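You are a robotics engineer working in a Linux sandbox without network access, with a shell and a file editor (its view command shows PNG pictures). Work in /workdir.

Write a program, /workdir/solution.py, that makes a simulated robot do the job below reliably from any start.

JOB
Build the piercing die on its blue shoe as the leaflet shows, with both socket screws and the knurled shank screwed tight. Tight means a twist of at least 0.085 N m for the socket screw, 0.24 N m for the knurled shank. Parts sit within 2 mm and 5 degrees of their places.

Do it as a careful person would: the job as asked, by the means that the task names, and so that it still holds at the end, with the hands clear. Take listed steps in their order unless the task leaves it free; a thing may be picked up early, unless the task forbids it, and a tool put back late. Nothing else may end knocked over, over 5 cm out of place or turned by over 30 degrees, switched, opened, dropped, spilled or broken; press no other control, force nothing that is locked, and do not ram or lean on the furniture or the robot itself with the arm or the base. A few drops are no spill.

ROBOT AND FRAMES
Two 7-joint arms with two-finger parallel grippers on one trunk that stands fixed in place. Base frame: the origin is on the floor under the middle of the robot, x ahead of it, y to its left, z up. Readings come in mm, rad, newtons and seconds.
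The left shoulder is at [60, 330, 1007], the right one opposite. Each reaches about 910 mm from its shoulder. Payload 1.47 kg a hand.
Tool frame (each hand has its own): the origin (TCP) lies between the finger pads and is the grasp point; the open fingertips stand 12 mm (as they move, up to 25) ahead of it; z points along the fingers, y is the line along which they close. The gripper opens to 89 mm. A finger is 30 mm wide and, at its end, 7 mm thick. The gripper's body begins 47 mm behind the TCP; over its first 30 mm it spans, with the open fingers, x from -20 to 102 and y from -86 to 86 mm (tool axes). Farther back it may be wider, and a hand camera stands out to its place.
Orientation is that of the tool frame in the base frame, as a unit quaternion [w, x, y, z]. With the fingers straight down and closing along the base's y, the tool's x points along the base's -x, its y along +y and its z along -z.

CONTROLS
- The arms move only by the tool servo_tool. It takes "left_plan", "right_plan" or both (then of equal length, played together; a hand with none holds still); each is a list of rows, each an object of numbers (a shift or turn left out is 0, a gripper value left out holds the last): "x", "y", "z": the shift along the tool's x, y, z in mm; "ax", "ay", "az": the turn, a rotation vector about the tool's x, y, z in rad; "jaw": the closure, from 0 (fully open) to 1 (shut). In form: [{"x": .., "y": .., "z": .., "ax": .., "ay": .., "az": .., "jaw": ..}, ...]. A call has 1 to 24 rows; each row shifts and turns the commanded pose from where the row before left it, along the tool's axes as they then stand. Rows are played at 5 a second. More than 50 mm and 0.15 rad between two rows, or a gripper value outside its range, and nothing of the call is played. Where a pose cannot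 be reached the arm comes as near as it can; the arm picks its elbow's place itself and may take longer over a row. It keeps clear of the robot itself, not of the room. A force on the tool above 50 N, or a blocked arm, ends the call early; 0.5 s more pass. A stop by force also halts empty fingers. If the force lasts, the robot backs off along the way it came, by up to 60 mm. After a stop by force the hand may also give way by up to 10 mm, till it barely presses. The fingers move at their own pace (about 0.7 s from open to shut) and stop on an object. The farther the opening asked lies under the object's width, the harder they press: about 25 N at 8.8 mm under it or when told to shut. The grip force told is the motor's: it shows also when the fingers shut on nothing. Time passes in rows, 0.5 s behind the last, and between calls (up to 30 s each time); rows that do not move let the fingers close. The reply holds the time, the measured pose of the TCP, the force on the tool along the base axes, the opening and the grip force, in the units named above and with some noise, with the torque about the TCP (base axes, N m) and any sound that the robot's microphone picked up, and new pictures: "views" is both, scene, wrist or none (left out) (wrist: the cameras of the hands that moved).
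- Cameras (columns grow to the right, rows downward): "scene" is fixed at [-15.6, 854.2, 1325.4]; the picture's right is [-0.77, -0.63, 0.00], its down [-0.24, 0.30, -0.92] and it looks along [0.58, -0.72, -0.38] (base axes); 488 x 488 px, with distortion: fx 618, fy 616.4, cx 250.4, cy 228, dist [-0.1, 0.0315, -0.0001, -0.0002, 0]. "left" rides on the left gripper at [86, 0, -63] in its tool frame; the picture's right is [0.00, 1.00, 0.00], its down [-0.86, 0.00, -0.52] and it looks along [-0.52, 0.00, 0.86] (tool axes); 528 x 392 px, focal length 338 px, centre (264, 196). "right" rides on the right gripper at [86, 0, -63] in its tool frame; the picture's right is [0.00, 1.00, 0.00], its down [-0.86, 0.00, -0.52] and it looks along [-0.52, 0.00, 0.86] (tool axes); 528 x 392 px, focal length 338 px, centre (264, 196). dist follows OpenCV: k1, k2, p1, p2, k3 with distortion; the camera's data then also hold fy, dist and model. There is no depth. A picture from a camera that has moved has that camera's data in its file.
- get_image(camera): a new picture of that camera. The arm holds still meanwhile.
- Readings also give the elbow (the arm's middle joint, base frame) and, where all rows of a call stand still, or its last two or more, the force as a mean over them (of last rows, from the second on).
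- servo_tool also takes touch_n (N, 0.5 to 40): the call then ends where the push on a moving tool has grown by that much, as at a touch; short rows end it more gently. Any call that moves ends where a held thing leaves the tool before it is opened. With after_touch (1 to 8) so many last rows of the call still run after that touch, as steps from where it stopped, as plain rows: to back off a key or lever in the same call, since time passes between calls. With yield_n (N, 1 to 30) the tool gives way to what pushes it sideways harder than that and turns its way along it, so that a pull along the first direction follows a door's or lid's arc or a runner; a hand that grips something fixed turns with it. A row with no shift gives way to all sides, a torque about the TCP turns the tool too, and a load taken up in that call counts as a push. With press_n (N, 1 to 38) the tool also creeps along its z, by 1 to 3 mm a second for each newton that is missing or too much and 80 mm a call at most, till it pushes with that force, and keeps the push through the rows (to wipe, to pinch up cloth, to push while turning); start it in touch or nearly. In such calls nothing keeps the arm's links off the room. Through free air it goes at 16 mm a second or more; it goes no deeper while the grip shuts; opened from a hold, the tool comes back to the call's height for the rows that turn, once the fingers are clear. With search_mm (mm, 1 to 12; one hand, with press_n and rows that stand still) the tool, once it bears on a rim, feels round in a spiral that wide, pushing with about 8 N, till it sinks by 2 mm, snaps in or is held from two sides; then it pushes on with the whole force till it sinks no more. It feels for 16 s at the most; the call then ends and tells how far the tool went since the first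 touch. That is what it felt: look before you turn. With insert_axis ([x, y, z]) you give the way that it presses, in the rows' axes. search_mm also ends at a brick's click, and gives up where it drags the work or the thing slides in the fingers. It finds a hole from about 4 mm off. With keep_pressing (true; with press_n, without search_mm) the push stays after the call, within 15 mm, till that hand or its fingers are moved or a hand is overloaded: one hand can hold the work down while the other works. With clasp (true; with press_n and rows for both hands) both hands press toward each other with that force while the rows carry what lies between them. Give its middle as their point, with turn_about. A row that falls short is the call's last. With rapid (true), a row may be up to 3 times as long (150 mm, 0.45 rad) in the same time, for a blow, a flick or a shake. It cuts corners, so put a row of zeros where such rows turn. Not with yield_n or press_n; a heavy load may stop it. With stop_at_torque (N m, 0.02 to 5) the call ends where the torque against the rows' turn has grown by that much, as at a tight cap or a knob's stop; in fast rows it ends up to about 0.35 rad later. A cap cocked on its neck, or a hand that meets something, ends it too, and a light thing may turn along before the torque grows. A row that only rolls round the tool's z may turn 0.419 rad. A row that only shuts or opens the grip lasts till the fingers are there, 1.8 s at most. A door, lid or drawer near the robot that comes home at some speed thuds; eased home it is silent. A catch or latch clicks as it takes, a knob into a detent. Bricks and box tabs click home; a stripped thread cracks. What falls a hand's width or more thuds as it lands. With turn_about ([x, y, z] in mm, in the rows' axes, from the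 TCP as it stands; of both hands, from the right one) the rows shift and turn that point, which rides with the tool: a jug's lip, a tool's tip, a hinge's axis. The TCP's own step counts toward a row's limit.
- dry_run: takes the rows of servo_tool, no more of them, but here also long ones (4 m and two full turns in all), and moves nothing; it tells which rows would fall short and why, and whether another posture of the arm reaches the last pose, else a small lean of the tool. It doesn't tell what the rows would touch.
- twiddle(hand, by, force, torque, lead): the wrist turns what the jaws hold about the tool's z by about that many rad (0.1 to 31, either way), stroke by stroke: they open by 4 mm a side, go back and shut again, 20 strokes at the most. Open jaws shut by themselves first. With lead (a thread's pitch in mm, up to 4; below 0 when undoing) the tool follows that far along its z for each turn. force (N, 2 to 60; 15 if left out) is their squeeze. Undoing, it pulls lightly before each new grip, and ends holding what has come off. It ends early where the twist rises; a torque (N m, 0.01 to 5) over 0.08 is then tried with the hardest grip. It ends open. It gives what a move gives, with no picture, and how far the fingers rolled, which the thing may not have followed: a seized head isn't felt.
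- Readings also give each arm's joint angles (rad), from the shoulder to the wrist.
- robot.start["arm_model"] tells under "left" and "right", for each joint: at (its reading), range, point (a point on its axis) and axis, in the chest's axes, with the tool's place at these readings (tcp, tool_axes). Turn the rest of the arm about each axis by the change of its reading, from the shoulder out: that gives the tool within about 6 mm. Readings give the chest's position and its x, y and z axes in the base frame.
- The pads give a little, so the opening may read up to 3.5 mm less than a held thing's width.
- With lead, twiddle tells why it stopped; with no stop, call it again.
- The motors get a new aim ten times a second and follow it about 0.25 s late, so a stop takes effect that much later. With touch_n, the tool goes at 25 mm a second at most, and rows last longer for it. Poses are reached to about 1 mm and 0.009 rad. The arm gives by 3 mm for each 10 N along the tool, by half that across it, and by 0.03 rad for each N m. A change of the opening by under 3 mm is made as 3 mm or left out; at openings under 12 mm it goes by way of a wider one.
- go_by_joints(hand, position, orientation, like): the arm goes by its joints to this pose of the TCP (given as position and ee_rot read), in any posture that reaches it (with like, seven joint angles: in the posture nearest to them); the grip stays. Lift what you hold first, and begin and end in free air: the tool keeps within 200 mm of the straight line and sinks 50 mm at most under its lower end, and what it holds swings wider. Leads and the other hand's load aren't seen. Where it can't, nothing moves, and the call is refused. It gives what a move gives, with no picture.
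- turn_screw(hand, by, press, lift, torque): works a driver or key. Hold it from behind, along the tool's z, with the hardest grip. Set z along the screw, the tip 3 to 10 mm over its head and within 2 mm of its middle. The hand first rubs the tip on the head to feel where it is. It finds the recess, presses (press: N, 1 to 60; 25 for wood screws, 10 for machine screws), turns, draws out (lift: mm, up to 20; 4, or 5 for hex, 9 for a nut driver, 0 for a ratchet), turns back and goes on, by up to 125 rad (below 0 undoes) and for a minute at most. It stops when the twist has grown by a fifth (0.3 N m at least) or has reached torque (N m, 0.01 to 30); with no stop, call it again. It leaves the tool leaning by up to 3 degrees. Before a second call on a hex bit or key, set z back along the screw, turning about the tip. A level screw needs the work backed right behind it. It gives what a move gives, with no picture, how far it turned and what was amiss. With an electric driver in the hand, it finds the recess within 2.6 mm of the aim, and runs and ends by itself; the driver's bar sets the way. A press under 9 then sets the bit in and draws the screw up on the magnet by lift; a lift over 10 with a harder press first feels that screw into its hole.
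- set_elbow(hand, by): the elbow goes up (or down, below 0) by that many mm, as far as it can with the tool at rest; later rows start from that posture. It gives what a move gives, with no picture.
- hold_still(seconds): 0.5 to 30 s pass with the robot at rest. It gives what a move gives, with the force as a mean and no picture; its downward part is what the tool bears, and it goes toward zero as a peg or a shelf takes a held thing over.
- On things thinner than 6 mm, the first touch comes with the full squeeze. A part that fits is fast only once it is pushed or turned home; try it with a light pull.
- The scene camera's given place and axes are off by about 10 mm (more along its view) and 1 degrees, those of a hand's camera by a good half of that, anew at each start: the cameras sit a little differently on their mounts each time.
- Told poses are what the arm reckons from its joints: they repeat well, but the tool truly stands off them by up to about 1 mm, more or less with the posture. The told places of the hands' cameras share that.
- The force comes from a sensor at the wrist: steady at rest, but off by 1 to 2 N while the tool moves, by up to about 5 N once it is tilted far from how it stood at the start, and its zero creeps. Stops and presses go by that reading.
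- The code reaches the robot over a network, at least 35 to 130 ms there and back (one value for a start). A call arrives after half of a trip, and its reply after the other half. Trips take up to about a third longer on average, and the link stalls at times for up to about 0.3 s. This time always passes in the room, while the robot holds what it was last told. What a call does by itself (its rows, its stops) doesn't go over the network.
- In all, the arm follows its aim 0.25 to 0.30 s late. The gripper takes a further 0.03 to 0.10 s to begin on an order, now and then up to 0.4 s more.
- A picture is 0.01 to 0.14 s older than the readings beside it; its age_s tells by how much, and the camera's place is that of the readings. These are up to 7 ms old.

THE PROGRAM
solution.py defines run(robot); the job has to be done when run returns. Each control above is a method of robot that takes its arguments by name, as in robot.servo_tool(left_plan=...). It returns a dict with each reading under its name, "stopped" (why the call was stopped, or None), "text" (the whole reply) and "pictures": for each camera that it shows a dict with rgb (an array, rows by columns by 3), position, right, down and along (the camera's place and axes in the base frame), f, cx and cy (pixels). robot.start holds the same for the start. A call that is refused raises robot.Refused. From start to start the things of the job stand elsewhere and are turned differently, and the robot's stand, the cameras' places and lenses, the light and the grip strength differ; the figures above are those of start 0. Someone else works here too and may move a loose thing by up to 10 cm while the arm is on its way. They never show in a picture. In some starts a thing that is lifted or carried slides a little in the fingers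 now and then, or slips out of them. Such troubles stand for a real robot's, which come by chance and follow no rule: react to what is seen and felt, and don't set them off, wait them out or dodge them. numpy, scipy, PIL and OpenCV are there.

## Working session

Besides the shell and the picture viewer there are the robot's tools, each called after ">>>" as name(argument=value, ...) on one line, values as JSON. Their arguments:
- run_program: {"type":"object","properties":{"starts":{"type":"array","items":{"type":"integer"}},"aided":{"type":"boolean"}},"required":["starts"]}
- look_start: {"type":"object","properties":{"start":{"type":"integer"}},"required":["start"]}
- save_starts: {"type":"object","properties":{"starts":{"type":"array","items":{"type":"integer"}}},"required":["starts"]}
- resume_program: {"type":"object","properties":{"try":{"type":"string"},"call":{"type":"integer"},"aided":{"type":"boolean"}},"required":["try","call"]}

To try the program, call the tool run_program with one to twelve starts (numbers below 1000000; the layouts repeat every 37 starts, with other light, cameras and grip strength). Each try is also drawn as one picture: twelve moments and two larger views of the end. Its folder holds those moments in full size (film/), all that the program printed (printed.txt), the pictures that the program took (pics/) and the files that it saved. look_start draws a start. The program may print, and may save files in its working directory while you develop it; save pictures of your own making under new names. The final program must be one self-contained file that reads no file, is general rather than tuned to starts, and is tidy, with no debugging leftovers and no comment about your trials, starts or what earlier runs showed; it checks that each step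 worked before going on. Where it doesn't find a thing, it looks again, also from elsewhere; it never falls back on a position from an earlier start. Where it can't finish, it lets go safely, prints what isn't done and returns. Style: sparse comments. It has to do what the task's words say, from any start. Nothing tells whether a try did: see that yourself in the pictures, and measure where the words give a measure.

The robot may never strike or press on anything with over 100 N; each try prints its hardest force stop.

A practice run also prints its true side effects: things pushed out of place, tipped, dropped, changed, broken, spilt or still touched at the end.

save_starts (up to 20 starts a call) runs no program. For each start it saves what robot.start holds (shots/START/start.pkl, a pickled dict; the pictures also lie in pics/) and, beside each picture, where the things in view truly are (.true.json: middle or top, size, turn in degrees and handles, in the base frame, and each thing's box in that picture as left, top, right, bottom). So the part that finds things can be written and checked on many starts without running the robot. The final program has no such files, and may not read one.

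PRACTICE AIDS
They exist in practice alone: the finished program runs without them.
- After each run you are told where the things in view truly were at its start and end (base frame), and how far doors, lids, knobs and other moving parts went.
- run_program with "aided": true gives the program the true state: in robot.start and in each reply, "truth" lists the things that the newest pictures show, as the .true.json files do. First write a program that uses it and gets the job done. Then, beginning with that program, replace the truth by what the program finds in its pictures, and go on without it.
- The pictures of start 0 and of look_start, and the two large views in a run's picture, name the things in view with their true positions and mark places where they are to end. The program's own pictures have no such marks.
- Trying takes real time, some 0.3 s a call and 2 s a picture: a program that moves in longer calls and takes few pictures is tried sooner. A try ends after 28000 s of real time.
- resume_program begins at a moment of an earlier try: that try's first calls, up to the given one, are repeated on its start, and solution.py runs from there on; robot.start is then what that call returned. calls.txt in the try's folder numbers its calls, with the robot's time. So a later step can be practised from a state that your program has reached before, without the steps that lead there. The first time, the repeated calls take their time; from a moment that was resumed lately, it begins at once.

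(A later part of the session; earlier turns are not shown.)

```bash
cd /workdir/dev; cat src/30_arm.py src/40_bench.py
```

```text
# ---------------------------------------------------------------- arms

OPEN = 88.8


def floats(values):
    return [float(v) for v in values]


def heading_of(R):
    return bearing(np.cross(UP, R[:, 1]))


def hand_hang(R, width):
    """How far the hand hangs below the TCP; the fingertips' corners are rounded."""
    centres, halves = hand_boxes(width)
    lows = centres @ R[2] - halves @ abs(R[2])
    lows[:2] += 2.5 * (abs(R[2, 0]) + abs(R[2, 2]) - math.hypot(R[2, 0], R[2, 2]))
    return -lows.min()


class Chain:
    """An arm's joints. Foretells how the servo, which moves them as little as it can, will follow a path."""

    def __init__(self, start, side):
        model, chest = start["arm_model"][side], np.array(start["chest position"])
        self.zero, self.limits = np.array(model["at"]), np.array(model["range"])
        self.points, self.axes = chest + model["point"], unit(np.array(model["axis"]))
        self.tcp, self.R = chest + model["tcp"], rot(rotvec(np.transpose(model["tool_axes"])))

    def step(self, joints, p, R, wish=np.zeros(7)):
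        """Joints that lie nearer to the pose and follow the wish where they are free to, and the miss so far."""
        turn, shift, points, axes = np.eye(3), np.zeros(3), [], []
        for point, axis, own in zip(self.points, self.axes, rot(self.axes * (joints - self.zero)[:, None])):
            points.append(turn @ point + shift)
            axes.append(turn @ axis)
            turn = turn @ own
            shift = points[-1] - turn @ point
        tcp = turn @ self.tcp + shift
        jacobian = np.hstack([np.cross(axes, tcp - points) / 300, axes]).T
        miss = np.append((p - tcp) / 300, rotvec(R @ self.R.T @ turn.T))
        change = wish + jacobian.T @ np.linalg.solve(jacobian @ jacobian.T + 1e-4 * np.eye(6), miss - jacobian @ wish)
        return joints + change / max(1.0, 3 * abs(change).max()), np.linalg.norm(miss)

    def allows(self, joints, miss):
        return miss < 0.008 and (joints > self.limits[:, 0] + 0.1).all() and (joints < self.limits[:, 1] - 0.1).all()

    def track(self, joints, poses):
        """The joints at the end of a path, or None if it cannot be followed."""
        for (p0, R0), (p1, R1) in zip(poses, poses[1:]):
            turn = rotvec(R0.T @ R1)
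            for t in np.linspace(0, 1, int(np.linalg.norm(p1 - p0) / 20 + np.linalg.norm(turn) / 0.1) + 2)[1:]:
                for _ in range(4):
                    joints, miss = self.step(joints, p0 + (p1 - p0) * t, R0 @ rot(turn * t))
                    if miss < 0.004:
                        break
                if not self.allows(joints, miss):
                    return None
        return joints


class Arm:
    """Moves one arm by absolute poses. `p` and `R` follow the commanded pose, `held` is in the tool frame,
    and `dropped` is a part that has left the fingers and has not been seen since."""

    def __init__(self, robot, side):
        self.robot, self.side = robot, side
        self.sign = 1 if side == "left" else -1
        self.chain = Chain(robot.start, side)
        self.shoulder = self.chain.points[0]
        self.mount = np.zeros(6)
        self.reply = robot.start
        self.p, self.R = self.pose()
        self.readings = 1
        self.held = None
        self.held_width = 0.0
        self.dropped = None
        self.parked = False

    def read(self, name):
        return np.array(self.reply[f"{self.side}_{name}"], float)

    def pose(self):
        w, x, y, z = self.read("ee_rot")
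        return self.read("position"), Rotation.from_quat([x, y, z, w]).as_matrix()

    @property
    def width(self):
        return float(self.read("width"))

    def load(self, pose=None):
        """The held part in the base frame."""
        p, R = pose or self.pose()
        return self.held.moved(p + R @ self.held.p, R @ self.held.R)

    def hold(self, part):
        p, R = self.pose()
        self.held = part.moved(R.T @ (part.p - p), R.T @ part.R)
        self.held_width = self.width

    def stopped_by(self, words):
        return words in str(self.reply["stopped"])

    def check_grip(self):
        if self.held and (self.stopped_by("left the tool") or self.width < 0.6 * self.held_width):
            self.dropped, self.held = self.load(), None
            raise Trouble(f"the {self.dropped.kind} slipped out of the fingers")

    def radial(self, p):
        return bearing(np.subtract(p, self.shoulder))

    def roll(self, p, R):
        """How far the camera is turned away from the far side, in degrees."""
        return wrap(heading_of(R) - self.radial(p))

    def natural(self, p, R):
        """The joints at a pose with the elbow up and the wrist least twisted, or None if there are none."""
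        joints = np.radians([-self.sign * self.radial(p), 25, 0, 105, 0, 45, self.sign * self.roll(p, R)])
        for k in range(36):
            joints, miss = self.chain.step(joints, p, R, joints * [0, 0, -0.3, 0, -0.3, 0, 0] * (k < 30))
        return joints if self.chain.allows(joints, miss) else None

    def can_follow(self, items, posture=None):
        """Whether the arm will get along a path, and end near the posture if one is given."""
        poses = [(self.p, self.R)] + [item for item in items if isinstance(item, tuple)]
        joints = self.chain.track(self.read("joint angles"), poses)
        return joints is not None and (posture is None or abs(joints - posture)[[2, 4]].max() < 0.9)

    def within_reach(self, p, R, spare):
        """The point, drawn toward the shoulder as far as it takes."""
        p = np.array(p, float)
        for _ in range(80):
            if self.spare_reach(p, R) < spare:
                p[:2] += 5 * unit(self.shoulder - p)[:2]
        return p

    def wrist(self, p, R):
        """The tool's axis level with the wrist, and the wrist's place when the arm is stretched."""
        centre = p - 246.8 * R[:, 2]
        toward = self.shoulder - centre
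        return centre, centre + 76 * unit(toward - (toward @ R[:, 2]) * R[:, 2])

    def spare_reach(self, p, R):
        return 648.8 - np.linalg.norm(self.shoulder - self.wrist(p, R)[1])

    def clearance(self, p, R, width, points):
        """Distance from the hand and the forearm to the nearest of the points that rise above the fingertips;
        below zero where they overlap."""
        centres, halves = hand_boxes(width)
        points = points[points[:, 2] > p[2] - hand_hang(R, width) - 0.3]
        local = (points - p) @ R
        local = local[(abs(local[:, 0] - 25) < 115) & (abs(local[:, 1]) < 115) & (local[:, 2] < 50)]
        gap = 25.0
        if len(local):
            out = abs(local[:, None] - centres) - halves
            gap = (np.sqrt((np.maximum(out, 0) ** 2).sum(2)) + np.minimum(out.max(2), 0)).min()
        centre, wrist = self.wrist(p, R)
        tall = points[points[:, 2] > wrist[2] - 80]
        for a, b in ((centre, wrist), (wrist, self.shoulder)) if len(tall) else ():
            t = np.clip((tall - a) @ (b - a) / ((b - a) @ (b - a)), 0, 1)
            gap = min(gap, np.linalg.norm(tall - a - t[:, None] * (b - a), axis=1).min() - 52)
        return min(gap, 25.0)

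    def hull(self, p, R, width):
        """Points on the hand, its wrist and its load, which may have slid down."""
        centres, halves = hand_boxes(width)
        local = (centres[:, None] + np.vstack([CORNERS, CORNERS * [1, 0, 1]]) * halves[:, None]).reshape(-1, 3)
        points = [local @ R.T + p, circle(*(self.wrist(p, R)[1] - 50 * UP), 40, 30)[:, :3]]
        return np.vstack(points + ([self.load((p, R)).cloud() - 10 * UP] if self.held else []))

    def sweep(self, p, R):
        """Poses from the present one to the goal, turning the way that does not wind up the wrist."""
        first, last = (self.radial(q) for q in (self.p, p))
        start, end = first + self.roll(self.p, self.R), last + self.roll(p, R)
        lean = spin(-start) @ self.R
        turn = rotvec(lean.T @ spin(-end) @ R)
        n = math.ceil(max(np.linalg.norm(p - self.p) / (32 if self.held else 45),
                          (math.radians(abs(end - start)) + np.linalg.norm(turn)) / 0.135, 1))
        return [(self.p + (p - self.p) * t, spin(start + (end - start) * t) @ lean @ rot(turn * t))
                for t in np.linspace(0, 1, n + 1)]

    def rows_to(self, p, R, step, turn_step):
        turn = rotvec(self.R.T @ R)
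        n = max(1, math.ceil(max(np.linalg.norm(p - self.p) / step, np.linalg.norm(turn) / turn_step)))
        rows = [dict(zip(("x", "y", "z", "ax", "ay", "az"),
                         floats([*((self.R @ rot(turn * i / n)).T @ (p - self.p) / n), *(turn / n)])))
                for i in range(n)]
        self.p, self.R = np.array(p, float), R
        return rows

    def follow(self, *items, step=46.0, settle=1, look=False, free=True, **options):
        """Plays poses (p, R), openings (a number) and plain rows. Returns whether it got to the end."""
        rows = []
        for item in items:
            if isinstance(item, tuple):
                rows += self.rows_to(np.array(item[0], float), item[1], step, 0.4 if "rapid" in options else 0.14)
            else:
                rows.append(item if isinstance(item, dict) else {"jaw": float(np.clip(1 - item / OPEN, 0, 1))})
        rows += [{}] * settle
        self.parked = False
        for first in range(0, len(rows), 24):
            views = {"views": "wrist"} if look and first + 24 >= len(rows) else {}
            self.reply = self.robot.servo_tool(**{self.side + "_plan": rows[first:first + 24]}, **views, **options)
            short = self.reply["stopped"] or "out of reach" in self.reply["text"]
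            if short or "press_n" in options:
                self.resync()
            self.check_grip()
            if short:
                return False
        if free and settle:
            self.readings = min(self.readings + 1, 6)
            p, R = self.pose()
            self.p = self.p + (p - self.p) / self.readings
            self.R = self.R @ rot(rotvec(self.R.T @ R) / self.readings)
        return True

    def resync(self):
        self.p, self.R = self.pose()
        self.readings = 0

    def go(self, *items, **options):
        if not self.follow(*items, **options):
            raise Trouble(f"the {self.side} arm was stopped on its way")

    def rise(self, by, *items, **options):
        self.go((self.p + UP * by, self.R), *items, **options)

    def press(self, force, *items, **options):
        """Plays the items while the tool pushes straight down."""
        return self.follow(*items, press_n=float(np.clip(force, 1, 38)), insert_axis=floats(-self.R[2]), settle=0,
                           **options)

    def approach(self, p, R, point, *first, tolerance=0.45):
        """Goes to a pose and corrects until a point that rides with the tool (given in its frame) is there.

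        Returns whether nothing was in the way.
        """
        if not self.follow(*first, (p, R), step=20, touch_n=12):
            return False
        for _ in range(3):
            now_p, now_R = self.pose()
            error = (p + R @ point - now_p - now_R @ point) * [1, 1, 0]
            if np.linalg.norm(error) < tolerance:
                break
            self.go((self.p + 0.8 * error, self.R), free=False)
        return True

    def let_go(self, opening):
        if self.held:
            self.dropped, self.held = self.load(), None
        if not self.follow(opening, {}, free=False):
            self.go(opening, {}, free=False)

    def view(self):
        picture = (self.reply.get("pictures") or {}).get(self.side)
        if picture is None:
            picture = self.robot.get_image(camera=self.side)["pictures"][self.side]
        return View(picture, self.read("position"), self.width, self.mount)

    def swing(self, p, R, posture):
        """Goes to a pose by the joints. Returns whether that could be done."""
        x, y, z, w = Rotation.from_matrix(R).as_quat()
        try:
            self.reply = self.robot.go_by_joints(hand=self.side, position=floats(p), orientation=floats([w, x, y, z]),
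                                                 like=floats(posture))
        except self.robot.Refused as refusal:
            log("refused", refusal)
            return False
        self.parked = False
        self.resync()
        self.check_grip()
        return True


# ---------------------------------------------------------------- the bench

# What stands in the two racks: kind, place on the rack, height of the underside over the bench.
RACKS = {
    "left": [("pillar", -40, 30, 6), ("pillar", 40, 30, 6), ("dowel", -45, -30, 6), ("dowel", 0, -30, 6),
             ("shank", 45, -30, 7.5)],
    "right": [("punch", -45, -30, 6), ("punch", 0, -30, 6), ("screw", 45, -30, 6), ("screw", 45, 30, 6),
              ("tube", -30, 30, 22), ("key", -30, 30, 6)],
}
REST_HEIGHT = 13.0
ON_BENCH = [("die block", 0, 1), ("stripper", 0, 1), ("punch plate", REST_HEIGHT, 1),
            ("backing plate", REST_HEIGHT, 1), ("spring", 0, 2), ("bush", 0, 2)]
REVERSIBLE = ("dowel", "pillar", "spring", "bush")
FLAT = [3, 3, 0, 0, 0, 0.05]
UPRIGHT = [3, 3, 0, 0, 0, 0]
NEUTRAL = [0.0, 0.3, 0.0, 1.9, 0.0, 0.8, 0.0]


class Bench:
    """Knows where things are, and moves the arms among them."""

    def __init__(self, robot):
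        self.robot = robot
        self.left, self.right = self.arms = Arm(robot, "left"), Arm(robot, "right")
        self.z = 740.0
        self.shoe = None
        self.racks = {}
        self.homes, self.astray = [], []
        self.loose, self.built = [], []
        self.aim = None
        self.vain, self.phantoms = [], []
        self.mat = None
        self.headroom = 12.0
        self.steps_done = 0

    def things(self, *except_for):
        everything = [self.shoe, *self.built, *self.racks.values(), *self.loose]
        return [part for part in everything if part and not any(part is e for e in except_for)]

    def cloud(self, *except_for):
        return np.vstack([part.cloud() for part in self.things(*except_for)])

    def nearer_arm(self, p):
        return min(self.arms, key=lambda arm: (bool(arm.held), distance(p, arm.shoulder)))

    def way(self, arm, p, R, width=None):
        """Poses that lead up, across and down to the goal, just high enough to clear everything."""
        relief = Relief(self.things(), self.z + (52 if self.racks else 120), 19)
        poses, needs = arm.sweep(np.array(p, float), R), []
        for pose in poses:
            hull = np.vstack([arm.hull(*pose, opening) for opening in {arm.width, width or arm.width}])
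            needs.append(pose[0][2] + (relief.height(hull) - hull[:, 2]).max() + self.headroom)
        needs = maximum_filter1d(needs, 3)
        heights = np.minimum(np.maximum.accumulate(needs), np.maximum.accumulate(needs[::-1])[::-1])
        across = [(arm.within_reach([q[0], q[1], max(q[2], height)], turn, 2), turn)
                  for (q, turn), height in zip(poses, heights)]
        top = across[-1][0] - p
        down = [(p + unit(top) * left, R) for left in (72, 48, 24, 0) if left < np.linalg.norm(top) - 0.01]
        return ([across[0], {}] * bool(arm.p[2] < heights[0] - 1) + [width] * (width is not None) + across[1:]
                + [{}] * bool(down) + down)

    def aloft(self, arm, p, R, spare):
        """A point near p from which the arm can swing freely."""
        tallest = max([part.cloud()[:, 2].max() for part in self.things()] + [self.z + 120])
        hang = p[2] - arm.hull(p, R, arm.width)[:, 2].min()
        return arm.within_reach([p[0], p[1], max(p[2], tallest + 60 + hang)], R, spare)

    def untwist(self, arm, p, R):
        """Swings the arm, high over the bench, to a posture from which it gets to the pose at ease."""
        ways = [self.way(arm, self.aloft(arm, arm.p, arm.R, spare), arm.R) for spare in (20, 70, 120, 170)]
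        arm.follow(*next((way for way in ways if arm.can_follow(way)), ways[-1]), step=33)
        via, posture = self.aloft(arm, p, R, 20), arm.natural(p, R)
        if posture is not None:
            posture = arm.chain.track(posture, [(p, R), (via, R)])
        log("untwist", arm.side, arm.read("joint angles"), "->", posture)
        if not arm.swing(via, R, NEUTRAL if posture is None else posture):
            arm.swing([520, 300 * arm.sign, 1020], pointing(0, 20), NEUTRAL)

    def move(self, arm, p, R, width=None, look=False):
        """Takes the hand to a pose over whatever is in between."""
        p = np.array(p, float)
        for attempt in range(3):
            way = self.way(arm, p, R, width)
            if attempt or not arm.can_follow(way, arm.natural(p, R)):
                self.untwist(arm, p, R)
                way = self.way(arm, p, R, width)
            if arm.follow(*way, step=33 if arm.held else 46, look=look):
                return
            if arm.reply["stopped"]:
                self.headroom = min(self.headroom + 15, 42)
        raise Trouble(f"the {arm.side} arm cannot get there")

    def travel(self, arm, p, R, width=None, look=False):
        self.park(self.right if arm is self.left else self.left)
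        self.move(arm, p, R, width, look)

    def park(self, arm):
        if not arm.parked:
            self.move(arm, [540, 410 * arm.sign, 980], pointing(0, 15))
            arm.parked = True

    def glance(self, arm, x, y, height=280, heading=0, tilt=28):
        R = pointing(heading, tilt)
        self.travel(arm, arm.within_reach([x, y, self.z + height], R, 6), R, None if arm.held else OPEN, look=True)
        return arm.view()

    def overview(self, wide=False):
        """Pictures of the whole working area from both hands."""
        places = [(600, 250, 280, 28), (760, 180, 230, 36), (590, 50, 260, 28)]
        if wide:
            places = [(580, 400, 240, 28), (740, 400, 220, 36), (760, 200, 210, 36), (730, 30, 210, 36),
                      (560, 40, 220, 25), (560, 220, 220, 25)]
        return [self.glance(arm, x, y * arm.sign - 45, height, 0, tilt)
                for arm in self.arms for x, y, height, tilt in places]

    def look_round(self, point):
        """Three pictures of a place from different sides."""
        arm = self.nearer_arm(point)
        heading, views = arm.radial(point), []
        least = np.clip((distance(point[:2], arm.shoulder[:2]) - 400) / 8, 12, 33)
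        for aside, tilt in ((70, least), (0, least + 12), (-70, least)):
            spot = point + spin(heading) @ [15 - 2.7 * tilt + 15 * bool(aside), aside, 0]
            views.append(self.glance(arm, *spot[:2], 160, heading, tilt))
        return views

    def find(self, kind, views, z, count=1, known=()):
        """Up to `count` upright parts of that kind, other than the known ones."""
        found = []
        for guess in scan(kind, views, z, 3 * count + 6):
            if guess.score < 0.25 or any(k.contains(guess.middle, 2) or k.contains(guess.top, 2) for k in known):
                continue
            part = fit(guess, views, FLAT if guess.shape.slabs else UPRIGHT, others=known)
            if part.score > 0.45 and tint_suits(part, views, self.mat):
                found.append((guess.score + part.score, part))
        chosen = []
        for _, part in sorted(found, key=lambda pair: -pair[0]):
            if len(chosen) < count and not any(c.contains(part.middle, 5) for c in chosen):
                chosen.append(part)
        return chosen

    def calibrate(self, arm, guess):
        views = []
        x, y = guess.p[:2]
        for dx, dy, height, heading, tilt in ((-30, 30, 175, -25, 30), (-30, 40, 165, -65, 30),
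                                              (-50, 10, 160, 10, 18), (-25, 15, 165, -10, 40)):
            views.append(self.glance(arm, x + dx, y + dy * arm.sign, height, heading * arm.sign, tilt))
        start = max((scan("shoe", views[:1], self.z + dz, 1)[0] for dz in (-12, 0, 12)),
                    key=lambda part: part.score - (np.linalg.norm(part.p[:2] - guess.p[:2]) > 30))
        shoe = calibrate(start, views, arm.mount)
        log("calibrate", arm.side, shoe.p, round(shoe.score, 2), arm.mount)
        if shoe.score < 0.6:
            raise Trouble(f"the {arm.side} camera could not be calibrated on the shoe")
        return shoe

    def take_stock(self, views):
        """Adds what the views show and is not yet known. Returns whether everything is known."""
        for rack in self.find("rack", views, self.z, 2 - len(self.racks), self.things()):
            side = "left" if rack.p[1] > self.shoe.p[1] else "right"
            self.racks[side] = rack
            self.loose += [Part(kind, rack.at(u, v, z), rack.R) for kind, u, v, z in RACKS[side]]
        complete = len(self.racks) == 2
        for kind, z, count in ON_BENCH:
            count -= sum(part.kind == kind for part in self.loose)
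            found = self.find(kind, views, self.z + z, count, self.things()) if count else []
            self.loose += found
            complete &= len(found) == count
            if z and found:
                self.homes.append(Part("rest", found[0].p - UP * z, found[0].R @ spin(90)))
                self.loose.append(self.homes[-1].moved())
        return complete

    def survey(self):
        for arm in self.arms:
            arm.parked = arm.swing([540, 330 * arm.sign, 1020], pointing(0, 20), NEUTRAL)
        views = self.overview()
        self.mat = bench_colour(views)
        guesses = [part for view in (views[2], views[5]) for dz in (-15, 0, 15)
                   for part in scan("shoe", [view], self.z + dz, 2) if tint_suits(part, [view], self.mat)]
        if not guesses:
            raise Trouble("the shoe was not found")
        guess = max(guesses, key=lambda part: part.score)
        a, b = self.calibrate(self.right, guess), self.calibrate(self.left, guess)
        self.shoe = Part("shoe", (a.p + b.p) / 2, spin(a.yaw + wrap(b.yaw - a.yaw, 180) / 2))
        self.z = self.shoe.p[2]
        if not self.take_stock(views):
            self.take_stock(self.overview(wide=True))

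    def riders(self, base):
        """What moves with the shoe or a rack."""
        if base is self.shoe:
            return list({*self.built, self.aim} - {None})
        return [part for part in self.loose if part.lean < 10 and base.contains(part.p, 2)]

    def shift(self, base, seen):
        origin, turn = base.p, spin(wrap(seen.yaw - base.yaw, 180))
        for part in [*self.riders(base), base]:
            part.p, part.R = origin + level(seen.p - origin) + turn @ (part.p - origin), turn @ part.R

    def track(self, base, views):
        """Follows the shoe or a rack to where the views show it, if it has been moved."""
        others = self.things(base, *self.riders(base))
        stayed = fit(base, views, FLAT, others=others)
        found = [fit(guess, views, FLAT, others=others) for guess in scan(base.kind, views, self.z, 3)
                 if guess.score > 0.2 and distance(guess.p, base.p) < 130 and abs(wrap(guess.yaw - base.yaw, 180)) < 50]
        seen = max([stayed, *found], key=lambda part: part.score + 0.08 * (part is stayed))
        log("track", base.kind, seen.p - base.p, round(wrap(seen.yaw - base.yaw, 180), 1), round(seen.score, 2), round(stayed.score, 2))
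        if seen.score > 0.45 and tint_suits(seen, views, self.mat):
            self.shift(base, seen)

    def sockets(self, kind):
        """The empty holes into which a part of that kind can drop."""
        places = [Part(kind, rack.at(u, v, z), rack.R) for side, rack in self.racks.items()
                  for other, u, v, z in RACKS[side] if other == kind]
        places += [self.aim.moved()] if self.aim and self.aim.kind == kind else []
        return [place for place in places if all(distance(place.p, part.p) > 5 for part in self.loose)]

    def is_phantom(self, part):
        """Whether the fingers have already shut on nothing at that pose."""
        return any(distance(part.middle, other.middle) < 5 and abs(part.axis @ other.axis) > 0.9
                   for other in self.phantoms)

    def spot(self, kind, views, near, reach):
        """The part of that kind, in any pose, that best suits the views within reach of a point."""
        known, flat = self.things(), bool(SHAPES[kind].slabs)
        for socket in self.sockets(kind):
            if is_seated(socket, views, self.mat, known, 0.07) and not self.is_phantom(socket):
                return socket
        if flat:
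            heights = [0] if kind == "rest" else [0, 9, 22, 37] + [52, 72, 104] * (distance(near, self.shoe.p) < 220)
            guesses = [guess for z in heights for guess in scan(kind, views, self.z + z, 3 if z else 5)]
        else:
            low, high = (np.clip(near[:2] + aside, [FRONT, -660], [BACK, 600]) for aside in (-reach, reach))
            guesses = hunt(kind, views, known, Relief(known, self.z), low, high)
            for guess in guesses[:4] * (kind not in REVERSIBLE):
                guesses.append(guess.moved(guess.at(0, 0, sum(guess.shape.body[1:])), guess.R * [1, -1, -1]))
                guesses[-1].score = guess.score
        found = [pair for guess in guesses if distance(guess.middle[:2], near[:2]) <= 1.5 * reach
                 for pair in self.refine(guess, views)]
        if found and max(part.score for _, part in found) < (0.62 if flat else 0.5):
            # It may lean on something.
            turns = [(0.35, 0, 0), (0.65, 0, 0), (0, 0.25, 0)] if flat else [(0, 0.25, 0), (0, 0.5, 0)]
            for (rank, part), turn, sign in product(sorted(found, key=lambda pair: -pair[0])[:4], turns, (-1, 1)):
                R = part.settled(self.z).R @ rot(np.multiply(sign, turn))
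                guess = part.moved(part.middle - R[:, 2] * part.shape.height / 2, R)
                guess.p[2] += max(0, self.z - guess.cloud()[:, 2].min())
                guess.score = rank - part.score
                found += self.refine(guess, views)
        found = [(rank, part) for rank, part in found
                 if part.score > 0.37 and tint_suits(part, views, self.mat) and not self.is_phantom(part)]
        for rank, part in sorted(found, key=lambda pair: -pair[0])[:4]: log("  guess", kind, part.middle, part.axis, round(rank, 2), round(part.score, 2))
        for view in views: log("spot", kind, view, *[part for _, part in sorted(found, key=lambda pair: -pair[0])[:1]], *known)
        return max(found, key=lambda pair: pair[0], default=(0, None))[1]

    def refine(self, guess, views):
        """Poses near a guess, each with its rank: how well it suits the views, and whether a part can rest so."""
        known, flat, part = self.things(), bool(guess.shape.slabs), guess
        for reaches in ((6, 4, 3), (2.5, 1.5, 1.5))[part.shape.radius < 15:]:
            part = fit(part, views, [3, 3, 3, 0.1, 0.1, 0.1 * flat], reaches, known, part.R)
        cloud = part.cloud()
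        if any(other.contains(part.middle, -2) or other.contains(cloud, -1.5).mean() > 0.15
               or distance(other.middle, part.middle) < 4 for other in known):
            return []
        if part.kind in REVERSIBLE and part.axis[2] < 0:
            part.p, part.R = part.top, part.R * [1, -1, -1]
        settled = part.settled(self.z)
        borne = cloud[:, 2].min() > self.z - 4 and any(other.contains(cloud, 5).any() for other in known)
        poses = [(guess.score + part.score - (0.06 if borne else 0.14), part)]
        if distance(settled.middle, part.middle) < 15:
            settled = fit(settled, views, FLAT if flat or part.lying else UPRIGHT, others=known)
            poses.append((guess.score + settled.score, settled))
        return poses

    def search(self, kind, near):
        """Finds a part that is not where it was: first near that place, then all over the bench."""
        views = self.look_round(near)
        for base in (self.shoe, *self.racks.values()):
            if distance(base.p[:2], near[:2]) < 130:
                self.track(base, views)
        part = self.spot(kind, views, near, 130)
        if part is None:
            part = self.spot(kind, self.overview(wide=True), self.shoe.p, 700)
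        if part and distance(part.middle[:2], near[:2]) > 60:
            part = self.spot(kind, self.look_round(part.middle), part.middle, 50)
        if part is None:
            raise Trouble(f"the {kind} was not found")
        log("found", kind, part.middle, part.axis, round(part.yaw, 1), truth(kind))
        self.loose.insert(0, part)
        return part

    def forget(self, part):
        self.loose = [other for other in self.loose if other is not part]

    def find_anew(self, part, near=None):
        self.forget(part)
        return self.search(part.kind, part.middle if near is None else near)

    def locate(self, kind):
        """A loose part of that kind."""
        for arm in self.arms:
            if arm.dropped:
                part, arm.dropped = arm.dropped, None
                self.search(part.kind, part.middle)
        return next((part for part in self.loose if part.kind == kind), None) or self.search(kind, self.shoe.top)
```

```bash
cd /workdir/dev; cat src/50_job.py
```

```text
# ---------------------------------------------------------------- taking and putting

class Grip:
    """How a kind of part is held: its width between the fingers; when it stands, how deep they go below its top
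    and the tilts to choose from; when it lies, how far from its top they meet it."""

    def __init__(self, width, depth, tilts, lying=None):
        self.width, self.depth, self.tilts, self.lying = width, depth, tilts, lying


GRIPS = {
    "dowel": Grip(8, 21, (25, 32, 40), 6),
    "die block": Grip(48, 12.5, (10, 18, 25, 32)),
    "bush": Grip(16, 8, (8, 14, 20, 28), 2),
    "stripper": Grip(48, 10, (10, 18, 25, 32)),
    "screw": Grip(10, 10, (12, 20, 28, 35), 4),
    "pillar": Grip(18, 40, (25, 32, 40), 42),
    "spring": Grip(26.5, 26, (40, 32, 25), 18),
    "punch plate": Grip(46, 8.7, (26, 32)),
    "punch": Grip(14, 9, (12, 20, 28, 35), 3),
    "backing plate": Grip(46, 6.8, (20, 26, 14)),
    "shank": Grip(25, 26, (25, 32), 12),
    "rest": Grip(12, 7.5, (35, 45, 55, 25)),
}
# Parts held by a small head swivel under a firm push, so they are dabbed in: this far below their entry.
DAB_DEPTHS = {"screw": 5, "punch": 10}


def grasp_from_top(shape, width, tilt, depth, cross=None):
    """The tool's pose in a part's frame: the axis leaves the fingertips `cross` off their middle,
    and they end `depth` below the top."""
    R, tip = pointing(0, tilt), fingertip(width)
    p = -R @ [-min(9.0, tilt / 2) if cross is None else cross, 0, tip]
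    p[2] = shape.height - depth - (R @ [-12.5, 0, tip - 2.5])[2] + 2.5
    return p, R


def grasp_from_side(shape, width, tilt, beyond, below_top):
    """The tool's pose in a part's frame: the fingertips reach `beyond` the axis and meet it `below_top`."""
    R, tip = pointing(0, tilt), fingertip(width)
    p = np.array([beyond - 2.5 - (R @ [12.5, 0, tip - 2.5])[0], 0, 0])
    heights = np.arange(-60, 40, 0.25)
    axis = (heights[:, None] * UP - p) @ R
    p[2] = shape.height - below_top - heights[(abs(axis[:, 0]) < 15) & (axis[:, 2] < tip) & (axis[:, 2] > -15)].mean()
    return p, R


def grasps(part):
    """Yields a cost, the tool's pose in the part's frame, and the part turned in each way that looks the same."""
    grip = GRIPS[part.kind]
    if not part.lying:
        turned = [part.moved(R=part.R @ spin(k)) for k in range(0, 360, 180 if part.shape.slabs else 15)]
        aside = [0, part.shape.slabs[-1][4] if part.shape.slabs else 0, 0]
        for (k, tilt), (cost, share) in product(enumerate(grip.tilts), ((0, 1), (9, 0.65))):
            p, R = grasp_from_top(part.shape, grip.width, tilt, share * grip.depth)
            yield 0.7 * k + cost, (p + aside, R), turned
        return
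    ends = [part, part.flipped()] if part.kind in REVERSIBLE else [part]
    ends = [end.moved(R=aligned(end.axis, -UP)) for end in ends]
    for tilt in (36, 30, 55, 62, 45, 75, 90):
        for cost, beyond, below_top in ((0, 4, grip.lying), (1, -0.9, grip.lying), (9, -0.9, 1.5 * grip.lying + 3)):
            p, R = grasp_from_side(part.shape, grip.width, tilt, min(grip.width / 2 + beyond, 12), below_top)
            for roll in (0, 180):
                yield cost, (p, R @ spin(roll)), ends


def tip_pose(point, R):
    """The pose at which the lower corner of the shut fingertips rests on a point."""
    return point + UP * 2.5 - R @ [-12.5, 0, fingertip(0) - 2.5], R


def spiral(k, heading):
    """The k-th of a series of level shifts that fill a growing disc evenly; the first goes against the heading."""
    return spin(heading + 42.5 + 137.5 * k) @ [0.8 * math.sqrt(k), 0, 0]


def footholds(part):
    """Yields ways to set the fingertips on top of a part: a cost, the tool's pose and the opening."""
    shape, spots, tilts = part.shape, [(0, part.top)], (8, 18, 28, 38, 50)
    if shape.slabs:
        length, width, _, top, _ = shape.slabs[0]
        spots = [(6 * math.hypot(u, v), part.at(u * length, v * width, top))
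                 for u, v in product((0, -0.2, 0.2, -0.4, 0.4), (0, -0.25, 0.25))]
    elif part.lying:
        radius, z0, z1 = shape.body
        spots, crest = [], radius * unit(UP - part.axis[2] * part.axis)
        for u in (0, -0.3, 0.3):
            centre = part.at(0, 0, z0 + (0.5 + u) * (z1 - z0))
            spots.append((6 * abs(u) + 1, centre + crest))
            # Fingers that straddle the part keep it from rolling.
            for aside, tilt, roll in product((0, 180), tilts, (0, -0.2, 0.2, -0.38, 0.38)):
                p, R = tip_pose(0.75 * crest, pointing(bearing(part.axis) + aside, tilt))
                turn = rot(roll * part.axis)
                yield 6 * abs(u) + 4 * abs(roll), (centre + turn @ p, turn @ R), 1.3 * radius
    for (cost, spot), heading, tilt in product(spots, range(-120, 121, 15), tilts):
        askew = abs(wrap(heading - bearing(part.axis), 180)) * part.lying
        if askew < 55:
            yield cost + askew / 20, tip_pose(spot, pointing(heading, tilt)), 0


class Place:
    """Where a part is to go. It may be turned by any of `turns`, first meets something `entry` above its place,
    and may be let go up to `drop` above it, so that the fingers keep off the surface at height `floor`."""

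    def __init__(self, part, turns, floor, entry, drop):
        self.part, self.turns, self.floor, self.entry, self.drop = part, turns, floor, entry, drop


class Hands(Bench):
    def merit(self, arm, p, R, width, points):
        """Rates a pose by its room and its spare reach, also at the height of travel."""
        reach = min(arm.spare_reach(p, R), arm.spare_reach([p[0], p[1], max(p[2] + 30, self.z + 175)], R) + 4)
        wrist = arm.wrist(p, R)[1]
        if (reach < 3 or abs(arm.roll(p, R)) > 150 or p[2] - hand_hang(R, width) < self.z + 0.3
                or min(p[1] * arm.sign, wrist[1] * arm.sign) < -270 or wrist[2] < self.z + 62
                or any(distance(p, q) < 6 and np.linalg.norm(rotvec(R.T @ S)) < 0.09 for q, S in self.vain)):
            return min(reach, 0) - 20
        room = arm.clearance(p, R, width, points)
        if room < 0.8:
            return max(room, -10) - 3
        return min(reach / 2, room - 0.5, 10) - abs(arm.roll(p, R)) / 120 + 1

    def seat(self, part):
        built = [self.shoe, *self.built]
        floor = float(Relief([other for other in built if other.shape.slabs], self.z).height(part.p))
        entry = float(Relief(built, self.z).height(np.vstack([part.cloud(), part.p])).max() - part.p[2])
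        return Place(part, range(0, 360, 180 if part.shape.slabs else 15), floor, entry, max(entry - 5, 1))

    def free_places(self, part):
        """Places on the bare bench at which a part can be taken anew."""
        relief = Relief(self.things(part), self.z)
        points = np.array([[x, y, self.z] for x in range(560, 780, 20) for y in range(-540, 460, 20)], float)
        for arm in self.arms:
            cost = (np.linalg.norm(points - part.p, axis=1) + np.linalg.norm(points - arm.shoulder, axis=1)) / 15
            p = points[np.argmax(np.minimum(relief.room(points), 70 + part.shape.radius) - cost)]
            clouds = {k: Part(part.kind, p, spin(k)).cloud() for k in range(0, 360, 15)}
            turns = [k for k, cloud in clouds.items() if relief.room(cloud).min() > 8 and cloud[:, 0].min() > 500]
            if turns and (part.kind not in ("screw", "shank") or not part.lying):
                yield Place(Part(part.kind, p), turns, self.z, 0, 12)
            for aside in () if part.shape.slabs else (-35, 0, 35):
                axis = spin(arm.radial(p) + aside) @ [-1, 0, 0]
                lying = Part(part.kind, p - axis * part.shape.height / 2, aligned(axis, -UP))
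                yield Place(lying.settled(self.z), (0,), self.z, 0, 10)

    def taking(self, arm, part, grasp, turned, points):
        width = GRIPS[part.kind].width + 6
        ways = [0, 40 * part.axis] if part.lean > 5 and not part.lying else [0]
        merits = [min(self.merit(arm, one.at(*grasp[0]) + way, one.R @ grasp[1], width, points) for way in ways)
                  for one in turned]
        return max(merits), turned[int(np.argmax(merits))]

    def ease(self, part, points, arms=None):
        """The merit of the best grasp of a part."""
        return max(self.taking(arm, part, grasp, turned, points)[0] - cost / 3
                   for arm in arms or self.arms for cost, grasp, turned in grasps(part))

    def putting(self, arm, held, place, points):
        """The merit and the tool's pose for putting a held part in its place, and how early it has to be let go."""
        width, options = GRIPS[held.kind].width + 7, []
        for k in place.turns:
            R = spin(k) @ place.part.R @ held.R.T
            p = place.part.p - R @ held.p
            early = max(0.0, place.floor + 1.1 + hand_hang(R, width - 7) - p[2])
            merit = -30
            if early <= place.drop + 2.5 * bool(arm.held):
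                merit = self.merit(arm, p + UP * early, R, width, points)
            if arm.held and np.linalg.norm(rotvec(arm.R.T @ R)) < 0.13:
                merit += 1.5
            options.append((merit - early / 8, p, R, early))
        return max(options, key=lambda option: option[0])

    def plan(self, part, places):
        """The best way to take a part and put it in one of the places: arm, grasp, turned part and place."""
        points = self.cloud(part)
        best = (-np.inf, None)
        for cost, grasp, turned in grasps(part):
            held = Part(part.kind, -grasp[1].T @ grasp[0], grasp[1].T)
            for arm in self.arms if best[0] < 22 - cost else ():
                take, one = self.taking(arm, part, grasp, turned, points)
                for place in places if take > 0 else ():
                    put = self.putting(arm, held, place, points)[0]
                    merit = min(take, put) + 0.1 * (take + put) - cost + 0.3 * (not arm.parked)
                    merit += 8 * (place.part.lean < 1)
                    if put > -1 and merit > best[0] and arm.natural(one.at(*grasp[0]), one.R @ grasp[1]) is not None:
                        best = (merit, (arm, grasp, one, place), cost, round(take, 1), round(put, 1))
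        log("plan", part.kind, *([best[1][0].side, round(math.degrees(math.acos(-best[1][1][1][2, 2]))), round(heading_of(best[1][2].R @ best[1][1][1])), *best[2:]] if best[1] else ["none"]))
        return best[1]

    def take(self, arm, part, grasp, turned, sure=False):
        """Looks at a part from close by and picks it up. Returns whether that worked."""
        grip, points = GRIPS[part.kind], self.cloud(part)
        clear, way_up = (grip.width + 4, UP) if part.lying else (grip.depth, part.axis)
        planned = p, R = turned.at(*grasp[0]), turned.R @ grasp[1]
        above, wide = p + way_up * (clear + (40 if part.shape.slabs else 22)), max(grip.width + 22, 34)
        self.travel(arm, above, R, wide if arm.clearance(above, R, wide, points) > 2 else grip.width + 6, look=True)
        view, seen = arm.view(), turned
        sigma = FLAT if part.shape.slabs else [0.3, 0.3, 0, 0, 0, 0.01] if part.lying else UPRIGHT
        for reaches in ((9, 6, 4), (3, 2, 1.5, 1.5))[part.lying:]:
            seen = fit(seen, [view], sigma, reaches, self.things(part))
        log("seen", part.kind, seen.p - turned.p, round(wrap(seen.yaw - turned.yaw), 2), "score", round(seen.score, 2), view, seen)
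        if seen.score < (0.15 if part.lying else 0.35):
            if not sure:
                return False
            seen = turned
        p, R = seen.at(*grasp[0]), seen.R @ grasp[1]
        slack = 12 if arm.clearance(p, R, grip.width + 12, points) > 3 else 6
        if arm.approach(p + way_up * (clear + 3), R, np.zeros(3), grip.width + slack, tolerance=slack / 8):
            arm.follow(([*(arm.p - way_up * (clear + 3))[:2], p[2]], arm.R), step=8, touch_n=7)
        if arm.p[2] < p[2] + 2:
            arm.go(0, {}, free=False)
            log("shut", arm.width, arm.read("grasp_force"), arm.read("ft_force"), arm.pose()[0] - p)
            if abs(arm.width - grip.width) < 2.5:
                arm.hold(seen)
                arm.held.p[1], arm.held.R = -(grasp[1].T @ grasp[0])[1], grasp[1].T
                self.forget(part)
                arm.go((arm.p + way_up * 24, arm.R), step=8, settle=0)
                return True
            if arm.width < 2:
                self.phantoms.append(part)
            arm.let_go(max(arm.width + 6, grip.width + slack))
        log("vain", arm.pose()[0] - p)
        self.vain.append(planned)
        return False

    def escapes(self, part):
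        """Shifts that take a part past its neighbours to where it is easier to grasp, the best first."""
        relief, points, cloud = Relief(self.things(part), self.z), self.cloud(part), part.cloud()
        options, lengthwise = [], bearing(part.axis) if part.lying else part.yaw
        for turn in range(0, 360, 30):
            shifts = np.arange(0, 170, 10)[:, None] * spin(lengthwise + turn)[:, 0]
            clouds = cloud + shifts[:, None]
            room = relief.room(clouds)
            bumps = ((relief.height(clouds) > cloud[:, 2] + 3) & (room < -2)).sum(1)
            for n in (2, 4, 6, 9, 12, 16):
                x = clouds[n, :, 0]
                if (bumps[:n + 1].max() > bumps[0] + 2 or x.min() < min(500, cloud[:, 0].min())
                        or x.max() > max(BACK, cloud[:, 0].max())):
                    break
                there = part.moved(part.p + shifts[n])
                ease = self.ease(there.settled(self.z) if room[n].min() > 0 else there, points)
                far = min(distance(there.middle[:2], arm.shoulder[:2]) for arm in self.arms)
                cost = max(far - 680, 0) / 2 + n + 12 * (part.lying and turn % 180 > 0)
                options.append((10 * np.clip(ease, 0, 6) + min(room[n].min(), 45) - cost, shifts[n]))
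        return [shift for _, shift in sorted(options, key=lambda option: -option[0])]

    def slider(self, part, shifts):
        """The first of the shifts for which a hand has room, with the arm, its first pose and its opening; or None."""
        points, sink = self.cloud(part), UP * (part.middle - part.settled(self.z).middle)
        starts = [(cost, self.merit(arm, *pose, opening, points), arm, pose, opening)
                  for arm in self.arms for cost, pose, opening in footholds(part)]
        starts = [start[2:] for start in sorted(starts, key=lambda start: start[0] - start[1]) if start[1] > 0]
        for shift in shifts:
            rolls = part.lying and abs(unit(shift) @ unit(level(part.axis))) < 0.95
            for arm, (p, R), opening in [start for start in starts if start[-1] or not rolls][:60]:
                if all(self.merit(arm, p + k * shift - sink * (k == 1), R, opening, points) > 0
                       for k in (0.2, 0.4, 0.6, 0.8, 1)):
                    return shift, arm, p, R, opening
        return None

    def slide(self, part, shifts=None):
        """Drags a part under the fingertips out of a spot where it cannot be grasped. Returns where to look for it."""
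        way = self.slider(part, shifts or self.escapes(part))
        if way is None:
            log("slide", part.kind, "no room")
            return part.middle
        shift, arm, p, R, opening = way
        log("slide", part.kind, arm.side, shift, opening, round(heading_of(R)), round(math.degrees(math.acos(-R[2, 2]))))
        self.travel(arm, p + UP * 25, R, opening)
        zero = arm.read("ft_force")[2]
        if not arm.follow((p - UP * 8, R), step=4, touch_n=4, free=False) and arm.p[2] < p[2] + 8:
            arm.press(10 + zero, {}, {}, (arm.p + shift, arm.R), {}, step=8)
        log("slid", arm.pose()[0] - p, arm.read("ft_force"), zero)
        self.vain.append((p, R))
        arm.rise(30, step=10)
        return part.middle + level(arm.p - p)

    def check_hold(self, arm, view, doubt):
        """Corrects the held part's pose for sliding in the fingers; in doubt, also for a long slide or a swivel."""
        p, R = arm.pose()
        axes = aligned(UP, np.cross(UP, R[:, 1]))
        load, pivot = arm.load(), p + R @ [-5, 0, 17]
        tips, shown, poses = load.kind != "bush", len(visible_edges(load, view)) + 1, []
        guesses = ([(0, angle) for angle in (-0.12, 0.12, -0.25, 0.25, -0.4, 0.4)] if load.kind in DAB_DEPTHS
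                   else [(drop, 0) for drop in np.arange(5, GRIPS[load.kind].depth - 3, 5)])
        for drop, angle in [(0, 0)] + guesses * doubt:
            turn = rot(angle * axes[:, 1])
            seen = load.moved(pivot + turn @ (load.p - pivot) - drop * UP, turn @ load.R)
            for slide, reaches in ((5, (9, 6, 4, 3)), (1, (2, 1.5, 1.5))):
                seen = fit(seen, [view], [0.3 * tips, 0, slide, 0, 0.04 * tips, 0], reaches, axes=axes, pivot=pivot)
            poses.append((seen.score * min(1, len(visible_edges(seen, view)) / shown) - 0.2 * bool(poses), seen))
        seen = max(poses, key=lambda pose: pose[0])[1]
        log("inhand", axes.T @ (seen.p - load.p), np.degrees(rotvec(axes.T @ seen.R @ load.R.T @ axes))[1], round(seen.score, 2), view, seen)
        if seen.score > 0.4:
            arm.hold(seen)

    def check_die(self, arm, view):
        """Moves the die to where this hand's camera sees it. Returns whether it is seen."""
        hidden = self.loose + ([arm.load()] if arm.held else [])
        for reaches in ((5, 3, 2, 1.5, 1.5), (16, 12, 8, 5, 3, 2, 1.5)):
            shoe = fit(self.shoe, [view], [2, 2, 0.3, 0, 0, 0.01], reaches, hidden, riders=self.built)
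            log("die", shoe.p - self.shoe.p, round(shoe.yaw - self.shoe.yaw, 2), "score", round(shoe.score, 2), view, shoe)
            if shoe.score > (0.4 if distance(shoe.p, self.shoe.p) < 1.2 else 0.55):
                self.shift(self.shoe, shoe)
                return True
        return False

    def set_down(self, arm, place):
        """Puts the held part on the bare bench."""
        _, p, R, early = self.putting(arm, arm.held, place, self.cloud())
        self.travel(arm, p + UP * (early + 20), R)
        arm.follow((p + UP * (early or -3), R), step=5, touch_n=5, free=False)
        arm.let_go(arm.width + 12)
        arm.rise(40, step=15)

    def unload(self, arm):
        if arm.held:
            points, places = self.cloud(), list(self.free_places(arm.load()))
            if not places:
                raise Trouble(f"there is no room to put the {arm.held.kind} down")
            self.set_down(arm, max(places, key=lambda place: self.putting(arm, arm.held, place, points)[0]))

    def hover(self, arm, place, doubt):
        """Carries the held part over its seat, and looks at both. Returns whether the die was seen."""
        _, p, R, _ = self.putting(arm, arm.held, place, self.cloud())
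        hides_die = arm.held.shape.radius > 90
        aside = -55 * np.sign(R[0, 1]) * level(R[:, 1]) * hides_die
        self.travel(arm, p + aside + UP * (place.entry + 22), R, look=True)
        view = arm.view()
        self.check_hold(arm, view, doubt)
        return self.check_die(arm, view)

    def feel_in(self, arm, p, R):
        """Dabs the held part round the point p till its tip sinks in. Returns whether it did."""
        for k in range(18):
            if k:
                arm.rise(3, ([*(p + spiral(k, heading_of(R)))[:2], arm.p[2] + 3], R), step=3)
            done = arm.follow(([*arm.p[:2], p[2]], arm.R), step=0.8, touch_n=3.5, free=False, settle=0)
            log("dab", k, done, arm.load().p - self.aim.p, arm.read("ft_force"))
            if done:
                return True
        return False

    def insert(self, arm, place, proud):
        """Lowers the held part into its seat, where it may stay `proud`, and lets go.

        Returns how far it was left to drop.
        """
        seat = place.part
        for search, doubt in ((4, False), (5, True), (7, True)):
            if not self.hover(arm, place, doubt):
                self.track(self.shoe, self.look_round(self.shoe.top))
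                self.hover(arm, place, doubt)
            merit, p, R, early = self.putting(arm, arm.held, place, self.cloud())
            if merit < -5:
                raise Trouble(f"the {seat.kind} is held badly")
            if distance(p[:2], arm.p[:2]) > 20:
                arm.go((p + UP * (place.entry + 18), R), step=20)
            if not arm.approach(p + UP * (place.entry + 3), R, arm.held.p):
                # An early touch shows how far the part has slid down in the fingers.
                load = arm.load()
                log("early touch", load.p - seat.p, place.entry)
                arm.hold(load.moved([*load.p[:2], min(load.p[2], seat.p[2] + place.entry)]))
                arm.rise(15, step=10)
                continue
            log("above", arm.load().p - seat.p, "entry", round(place.entry, 1), "early", round(early, 1), "merit", round(merit, 1))
            if seat.kind in DAB_DEPTHS and not self.feel_in(arm, p + UP * (place.entry - DAB_DEPTHS[seat.kind]), R):
                arm.rise(15, step=10)
                continue
            arm.follow(([*arm.p[:2], p[2] + (early if early > 1 else -3)], arm.R), step=6, touch_n=9, free=False)
            log("down", arm.load().p - seat.p, arm.read("ft_force"))
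            due = max(early, proud)
            if arm.load().p[2] - seat.p[2] > min(due + 2.5, place.entry - 1):
                arm.press(14, {}, {}, search_mm=search)
                log("search", arm.load().p - seat.p, arm.read("ft_force"))
            left = arm.load().p[2] - seat.p[2]
            if left < due + min(4.5, 0.42 * (place.entry - due)) and distance(arm.load().p[:2], seat.p[:2]) < 9:
                arm.let_go(arm.width + 7)
                return left
            arm.rise(place.entry + 8 - left, step=10)
        raise Trouble(f"the {seat.kind} does not go in")

    def reach_over(self, part):
        """Brings the shut fingertips of a hand that has room there over a part. Returns that arm."""
        points = self.cloud()
        options = [(arm, *tip_pose(part.top, pointing(heading, tilt)))
                   for arm, tilt, heading in product(self.arms, (12, 22, 32), range(-60, 61, 20))]
        arm, p, R = max(options, key=lambda option: self.merit(*option, 0, points))
        self.travel(arm, p + UP * 25, R, 0)
        return arm

    def press_home(self, arm, seat, above, wiggle):
        """Pushes a part down with the shut fingertips. Returns how far its top then stands proud."""
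        p, R = tip_pose(seat.top, pointing(heading_of(arm.R), max(12.0, math.degrees(math.acos(-arm.R[2, 2])))))
        arm.go((np.array([*arm.p[:2], p[2] + above + 5]), arm.R), 0, (p + UP * (above + 5), R), {}, step=15)
        arm.follow((arm.p - UP * (above + 10), arm.R), step=4, touch_n=7, free=False)
        log("pressed", arm.pose()[0] - p, arm.read("ft_force"))
        if wiggle and arm.pose()[0][2] > p[2] + 1.2:
            arm.press(20, {}, {}, search_mm=wiggle)
            log("wiggled", arm.pose()[0] - p, arm.read("ft_force"))
        return arm.pose()[0][2] - p[2]

    def straighten(self, arm, stuck, proud):
        """Pinches a part that is stuck askew from two sides, each time lifting it a little and letting it drop."""
        width = GRIPS[stuck.kind].width
        grasp = grasp_from_top(stuck.shape, width, 10, min(proud - 1, 6), -7)
        half = min(self.stroke_range(arm, stuck, grasp, self.cloud()), 45)
        arm.rise(12, width + 7, step=15, settle=0)
        for aside in (half, -half):
            p, R = self.stroke(arm, stuck, grasp, aside, aside)[0]
            self.move(arm, p + UP * 14, R)
            arm.follow((p, R), step=4, touch_n=7)
            arm.follow(0, {}, (arm.p + UP * 1.5, arm.R), {}, free=False)
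            log("pinched", arm.width, arm.pose()[0] - p, arm.read("ft_force"))
            gone = arm.stopped_by("left the tool") or arm.width < width / 2
            arm.let_go(width + 7)
            arm.rise(10, free=False, settle=0)
            if gone:
                return

    def drive_home(self, arm, seat, above):
        for k, wiggle in enumerate((0, 0, 0, 4, 0, 0, 0, 5, 0, 0, 5)):
            proud = self.press_home(arm, seat, above, wiggle or 2 * (seat.kind != "punch"))
            if proud < 2:
                return
            if proud > 3 and not seat.shape.slabs:
                self.straighten(arm, seat.moved(seat.p + UP * proud + 0.7 * spiral(k, heading_of(arm.R))), proud)
            above = proud + 2
        raise Trouble(f"the {seat.kind} does not go home")

    def check_seated(self, arm, seat, proud):
        """Backs away and looks whether a part stands in its seat."""
        arm.rise(max(seat.top[2] + proud + 18 + hand_hang(arm.R, arm.width) - arm.p[2], 5), step=15, settle=0)
        arm.go(max(GRIPS[seat.kind].width + 22, 44), look=True)
        view = arm.view()
        log("sits", truth(seat.kind), view, seat)
        if not is_seated(seat, [view], self.mat, self.things()):
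            raise Trouble(f"the {seat.kind} is not in its seat")

    @staticmethod
    def stroke(arm, part, grasp, first, last, step=7.5, lift=0.0):
        """Poses on an arc round a part, between two angles from the radial (degrees)."""
        angles = arm.radial(part.p) + np.linspace(first, last, int(abs(last - first) / step) + 2)
        return [(part.p + spin(angle) @ grasp[0] + UP * lift, spin(angle) @ grasp[1]) for angle in angles]

    def stroke_range(self, arm, part, grasp, points):
        """How far to either side of the radial a hand can swing round a part, in degrees."""
        half = 0
        while half < 90 and all(arm.spare_reach(p + UP * 40, R) > 3
                                and arm.clearance(p, R, GRIPS[part.kind].width + 7, points) > 1
                                for p, R in self.stroke(arm, part, grasp, -half - 7.5, half + 7.5, 360)):
            half += 7.5
        return half

    def tighten(self, part, thread):
        """Screws a part down with the fingers until the torque stops two strokes in a row early;
        a last, firm stroke follows."""
        width, points = GRIPS[part.kind].width, self.cloud(part)
        options = [(self.stroke_range(arm, part, grasp, points), arm, grasp) for arm in self.arms for grasp in
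                   (grasp_from_top(part.shape, width, tilt, thread.depth, -0.6 * tilt) for tilt in thread.tilts)]
        half, arm, grasp = max(options, key=lambda option: option[0])
        log("strokes", arm.side, half, round(math.degrees(math.acos(-grasp[1][2, 2]))))
        if half < 15:
            raise Trouble(f"there is no room to turn the {part.kind}")

        def arc(*angles, **options):
            return self.stroke(arm, part, grasp, *angles, **options)

        self.travel(arm, *arc(0, 0, lift=thread.depth + 26)[0], width + 24, look=True)
        self.check_die(arm, arm.view())
        arm.go(width + 8, *arc(0, half, lift=thread.depth + 16), settle=0)
        if not arm.follow(arc(half, half)[0], step=8, touch_n=7):
            raise Trouble(f"the fingers met something beside the {part.kind}")
        stops, slow = 0, part.turns > 0
        for _ in range(int(9 * 180 / half) + 4):
            # Weak fingers slide round a tight head before they reach the full torque.
            torque = thread.torque if part.turns < thread.turns + 1.2 else thread.least
            arm.follow(0, *arc(half, -half, 7.6 if slow else 15)[1:], free=False, settle=0, stop_at_torque=torque,
                       **({} if slow else {"rapid": True}))
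            at = wrap(heading_of(arm.R) - arm.radial(part.p))
            log("stroke", arm.width, arm.read("ft_force"), round(half - at), round(part.turns, 1), torque, arm.stopped_by("torque grew"), truth(part.kind))
            if not arm.stopped_by("left the tool") and abs(arm.width - width) > 2.5:
                arm.let_go(width + 8)
                raise Trouble(f"the {part.kind} is not between the fingers")
            stopped = arm.stopped_by("torque grew")
            # The fingers may slide over a flat of the head before they catch on a corner.
            stops = stops + 1 if stopped and slow and half - at < 62 else 0
            slow = slow or stopped
            part.turns += (half - at) / 360 * (not stops)
            if stops == 2:
                arm.follow(*arc(at, max(at - 65, -half), 5)[1:], free=False, settle=0, stop_at_torque=thread.most)
                log("firm", arm.stopped_by("torque grew"), round(at - wrap(heading_of(arm.R) - arm.radial(part.p))), truth(part.kind))
                arm.let_go(width + 7)
                arm.rise(thread.depth + 15, step=15, settle=0)
                return
            arm.go(width + 7, {}, *arc(at, half, 20)[1:], rapid=True)
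        raise Trouble(f"the {part.kind} does not get tight")
```

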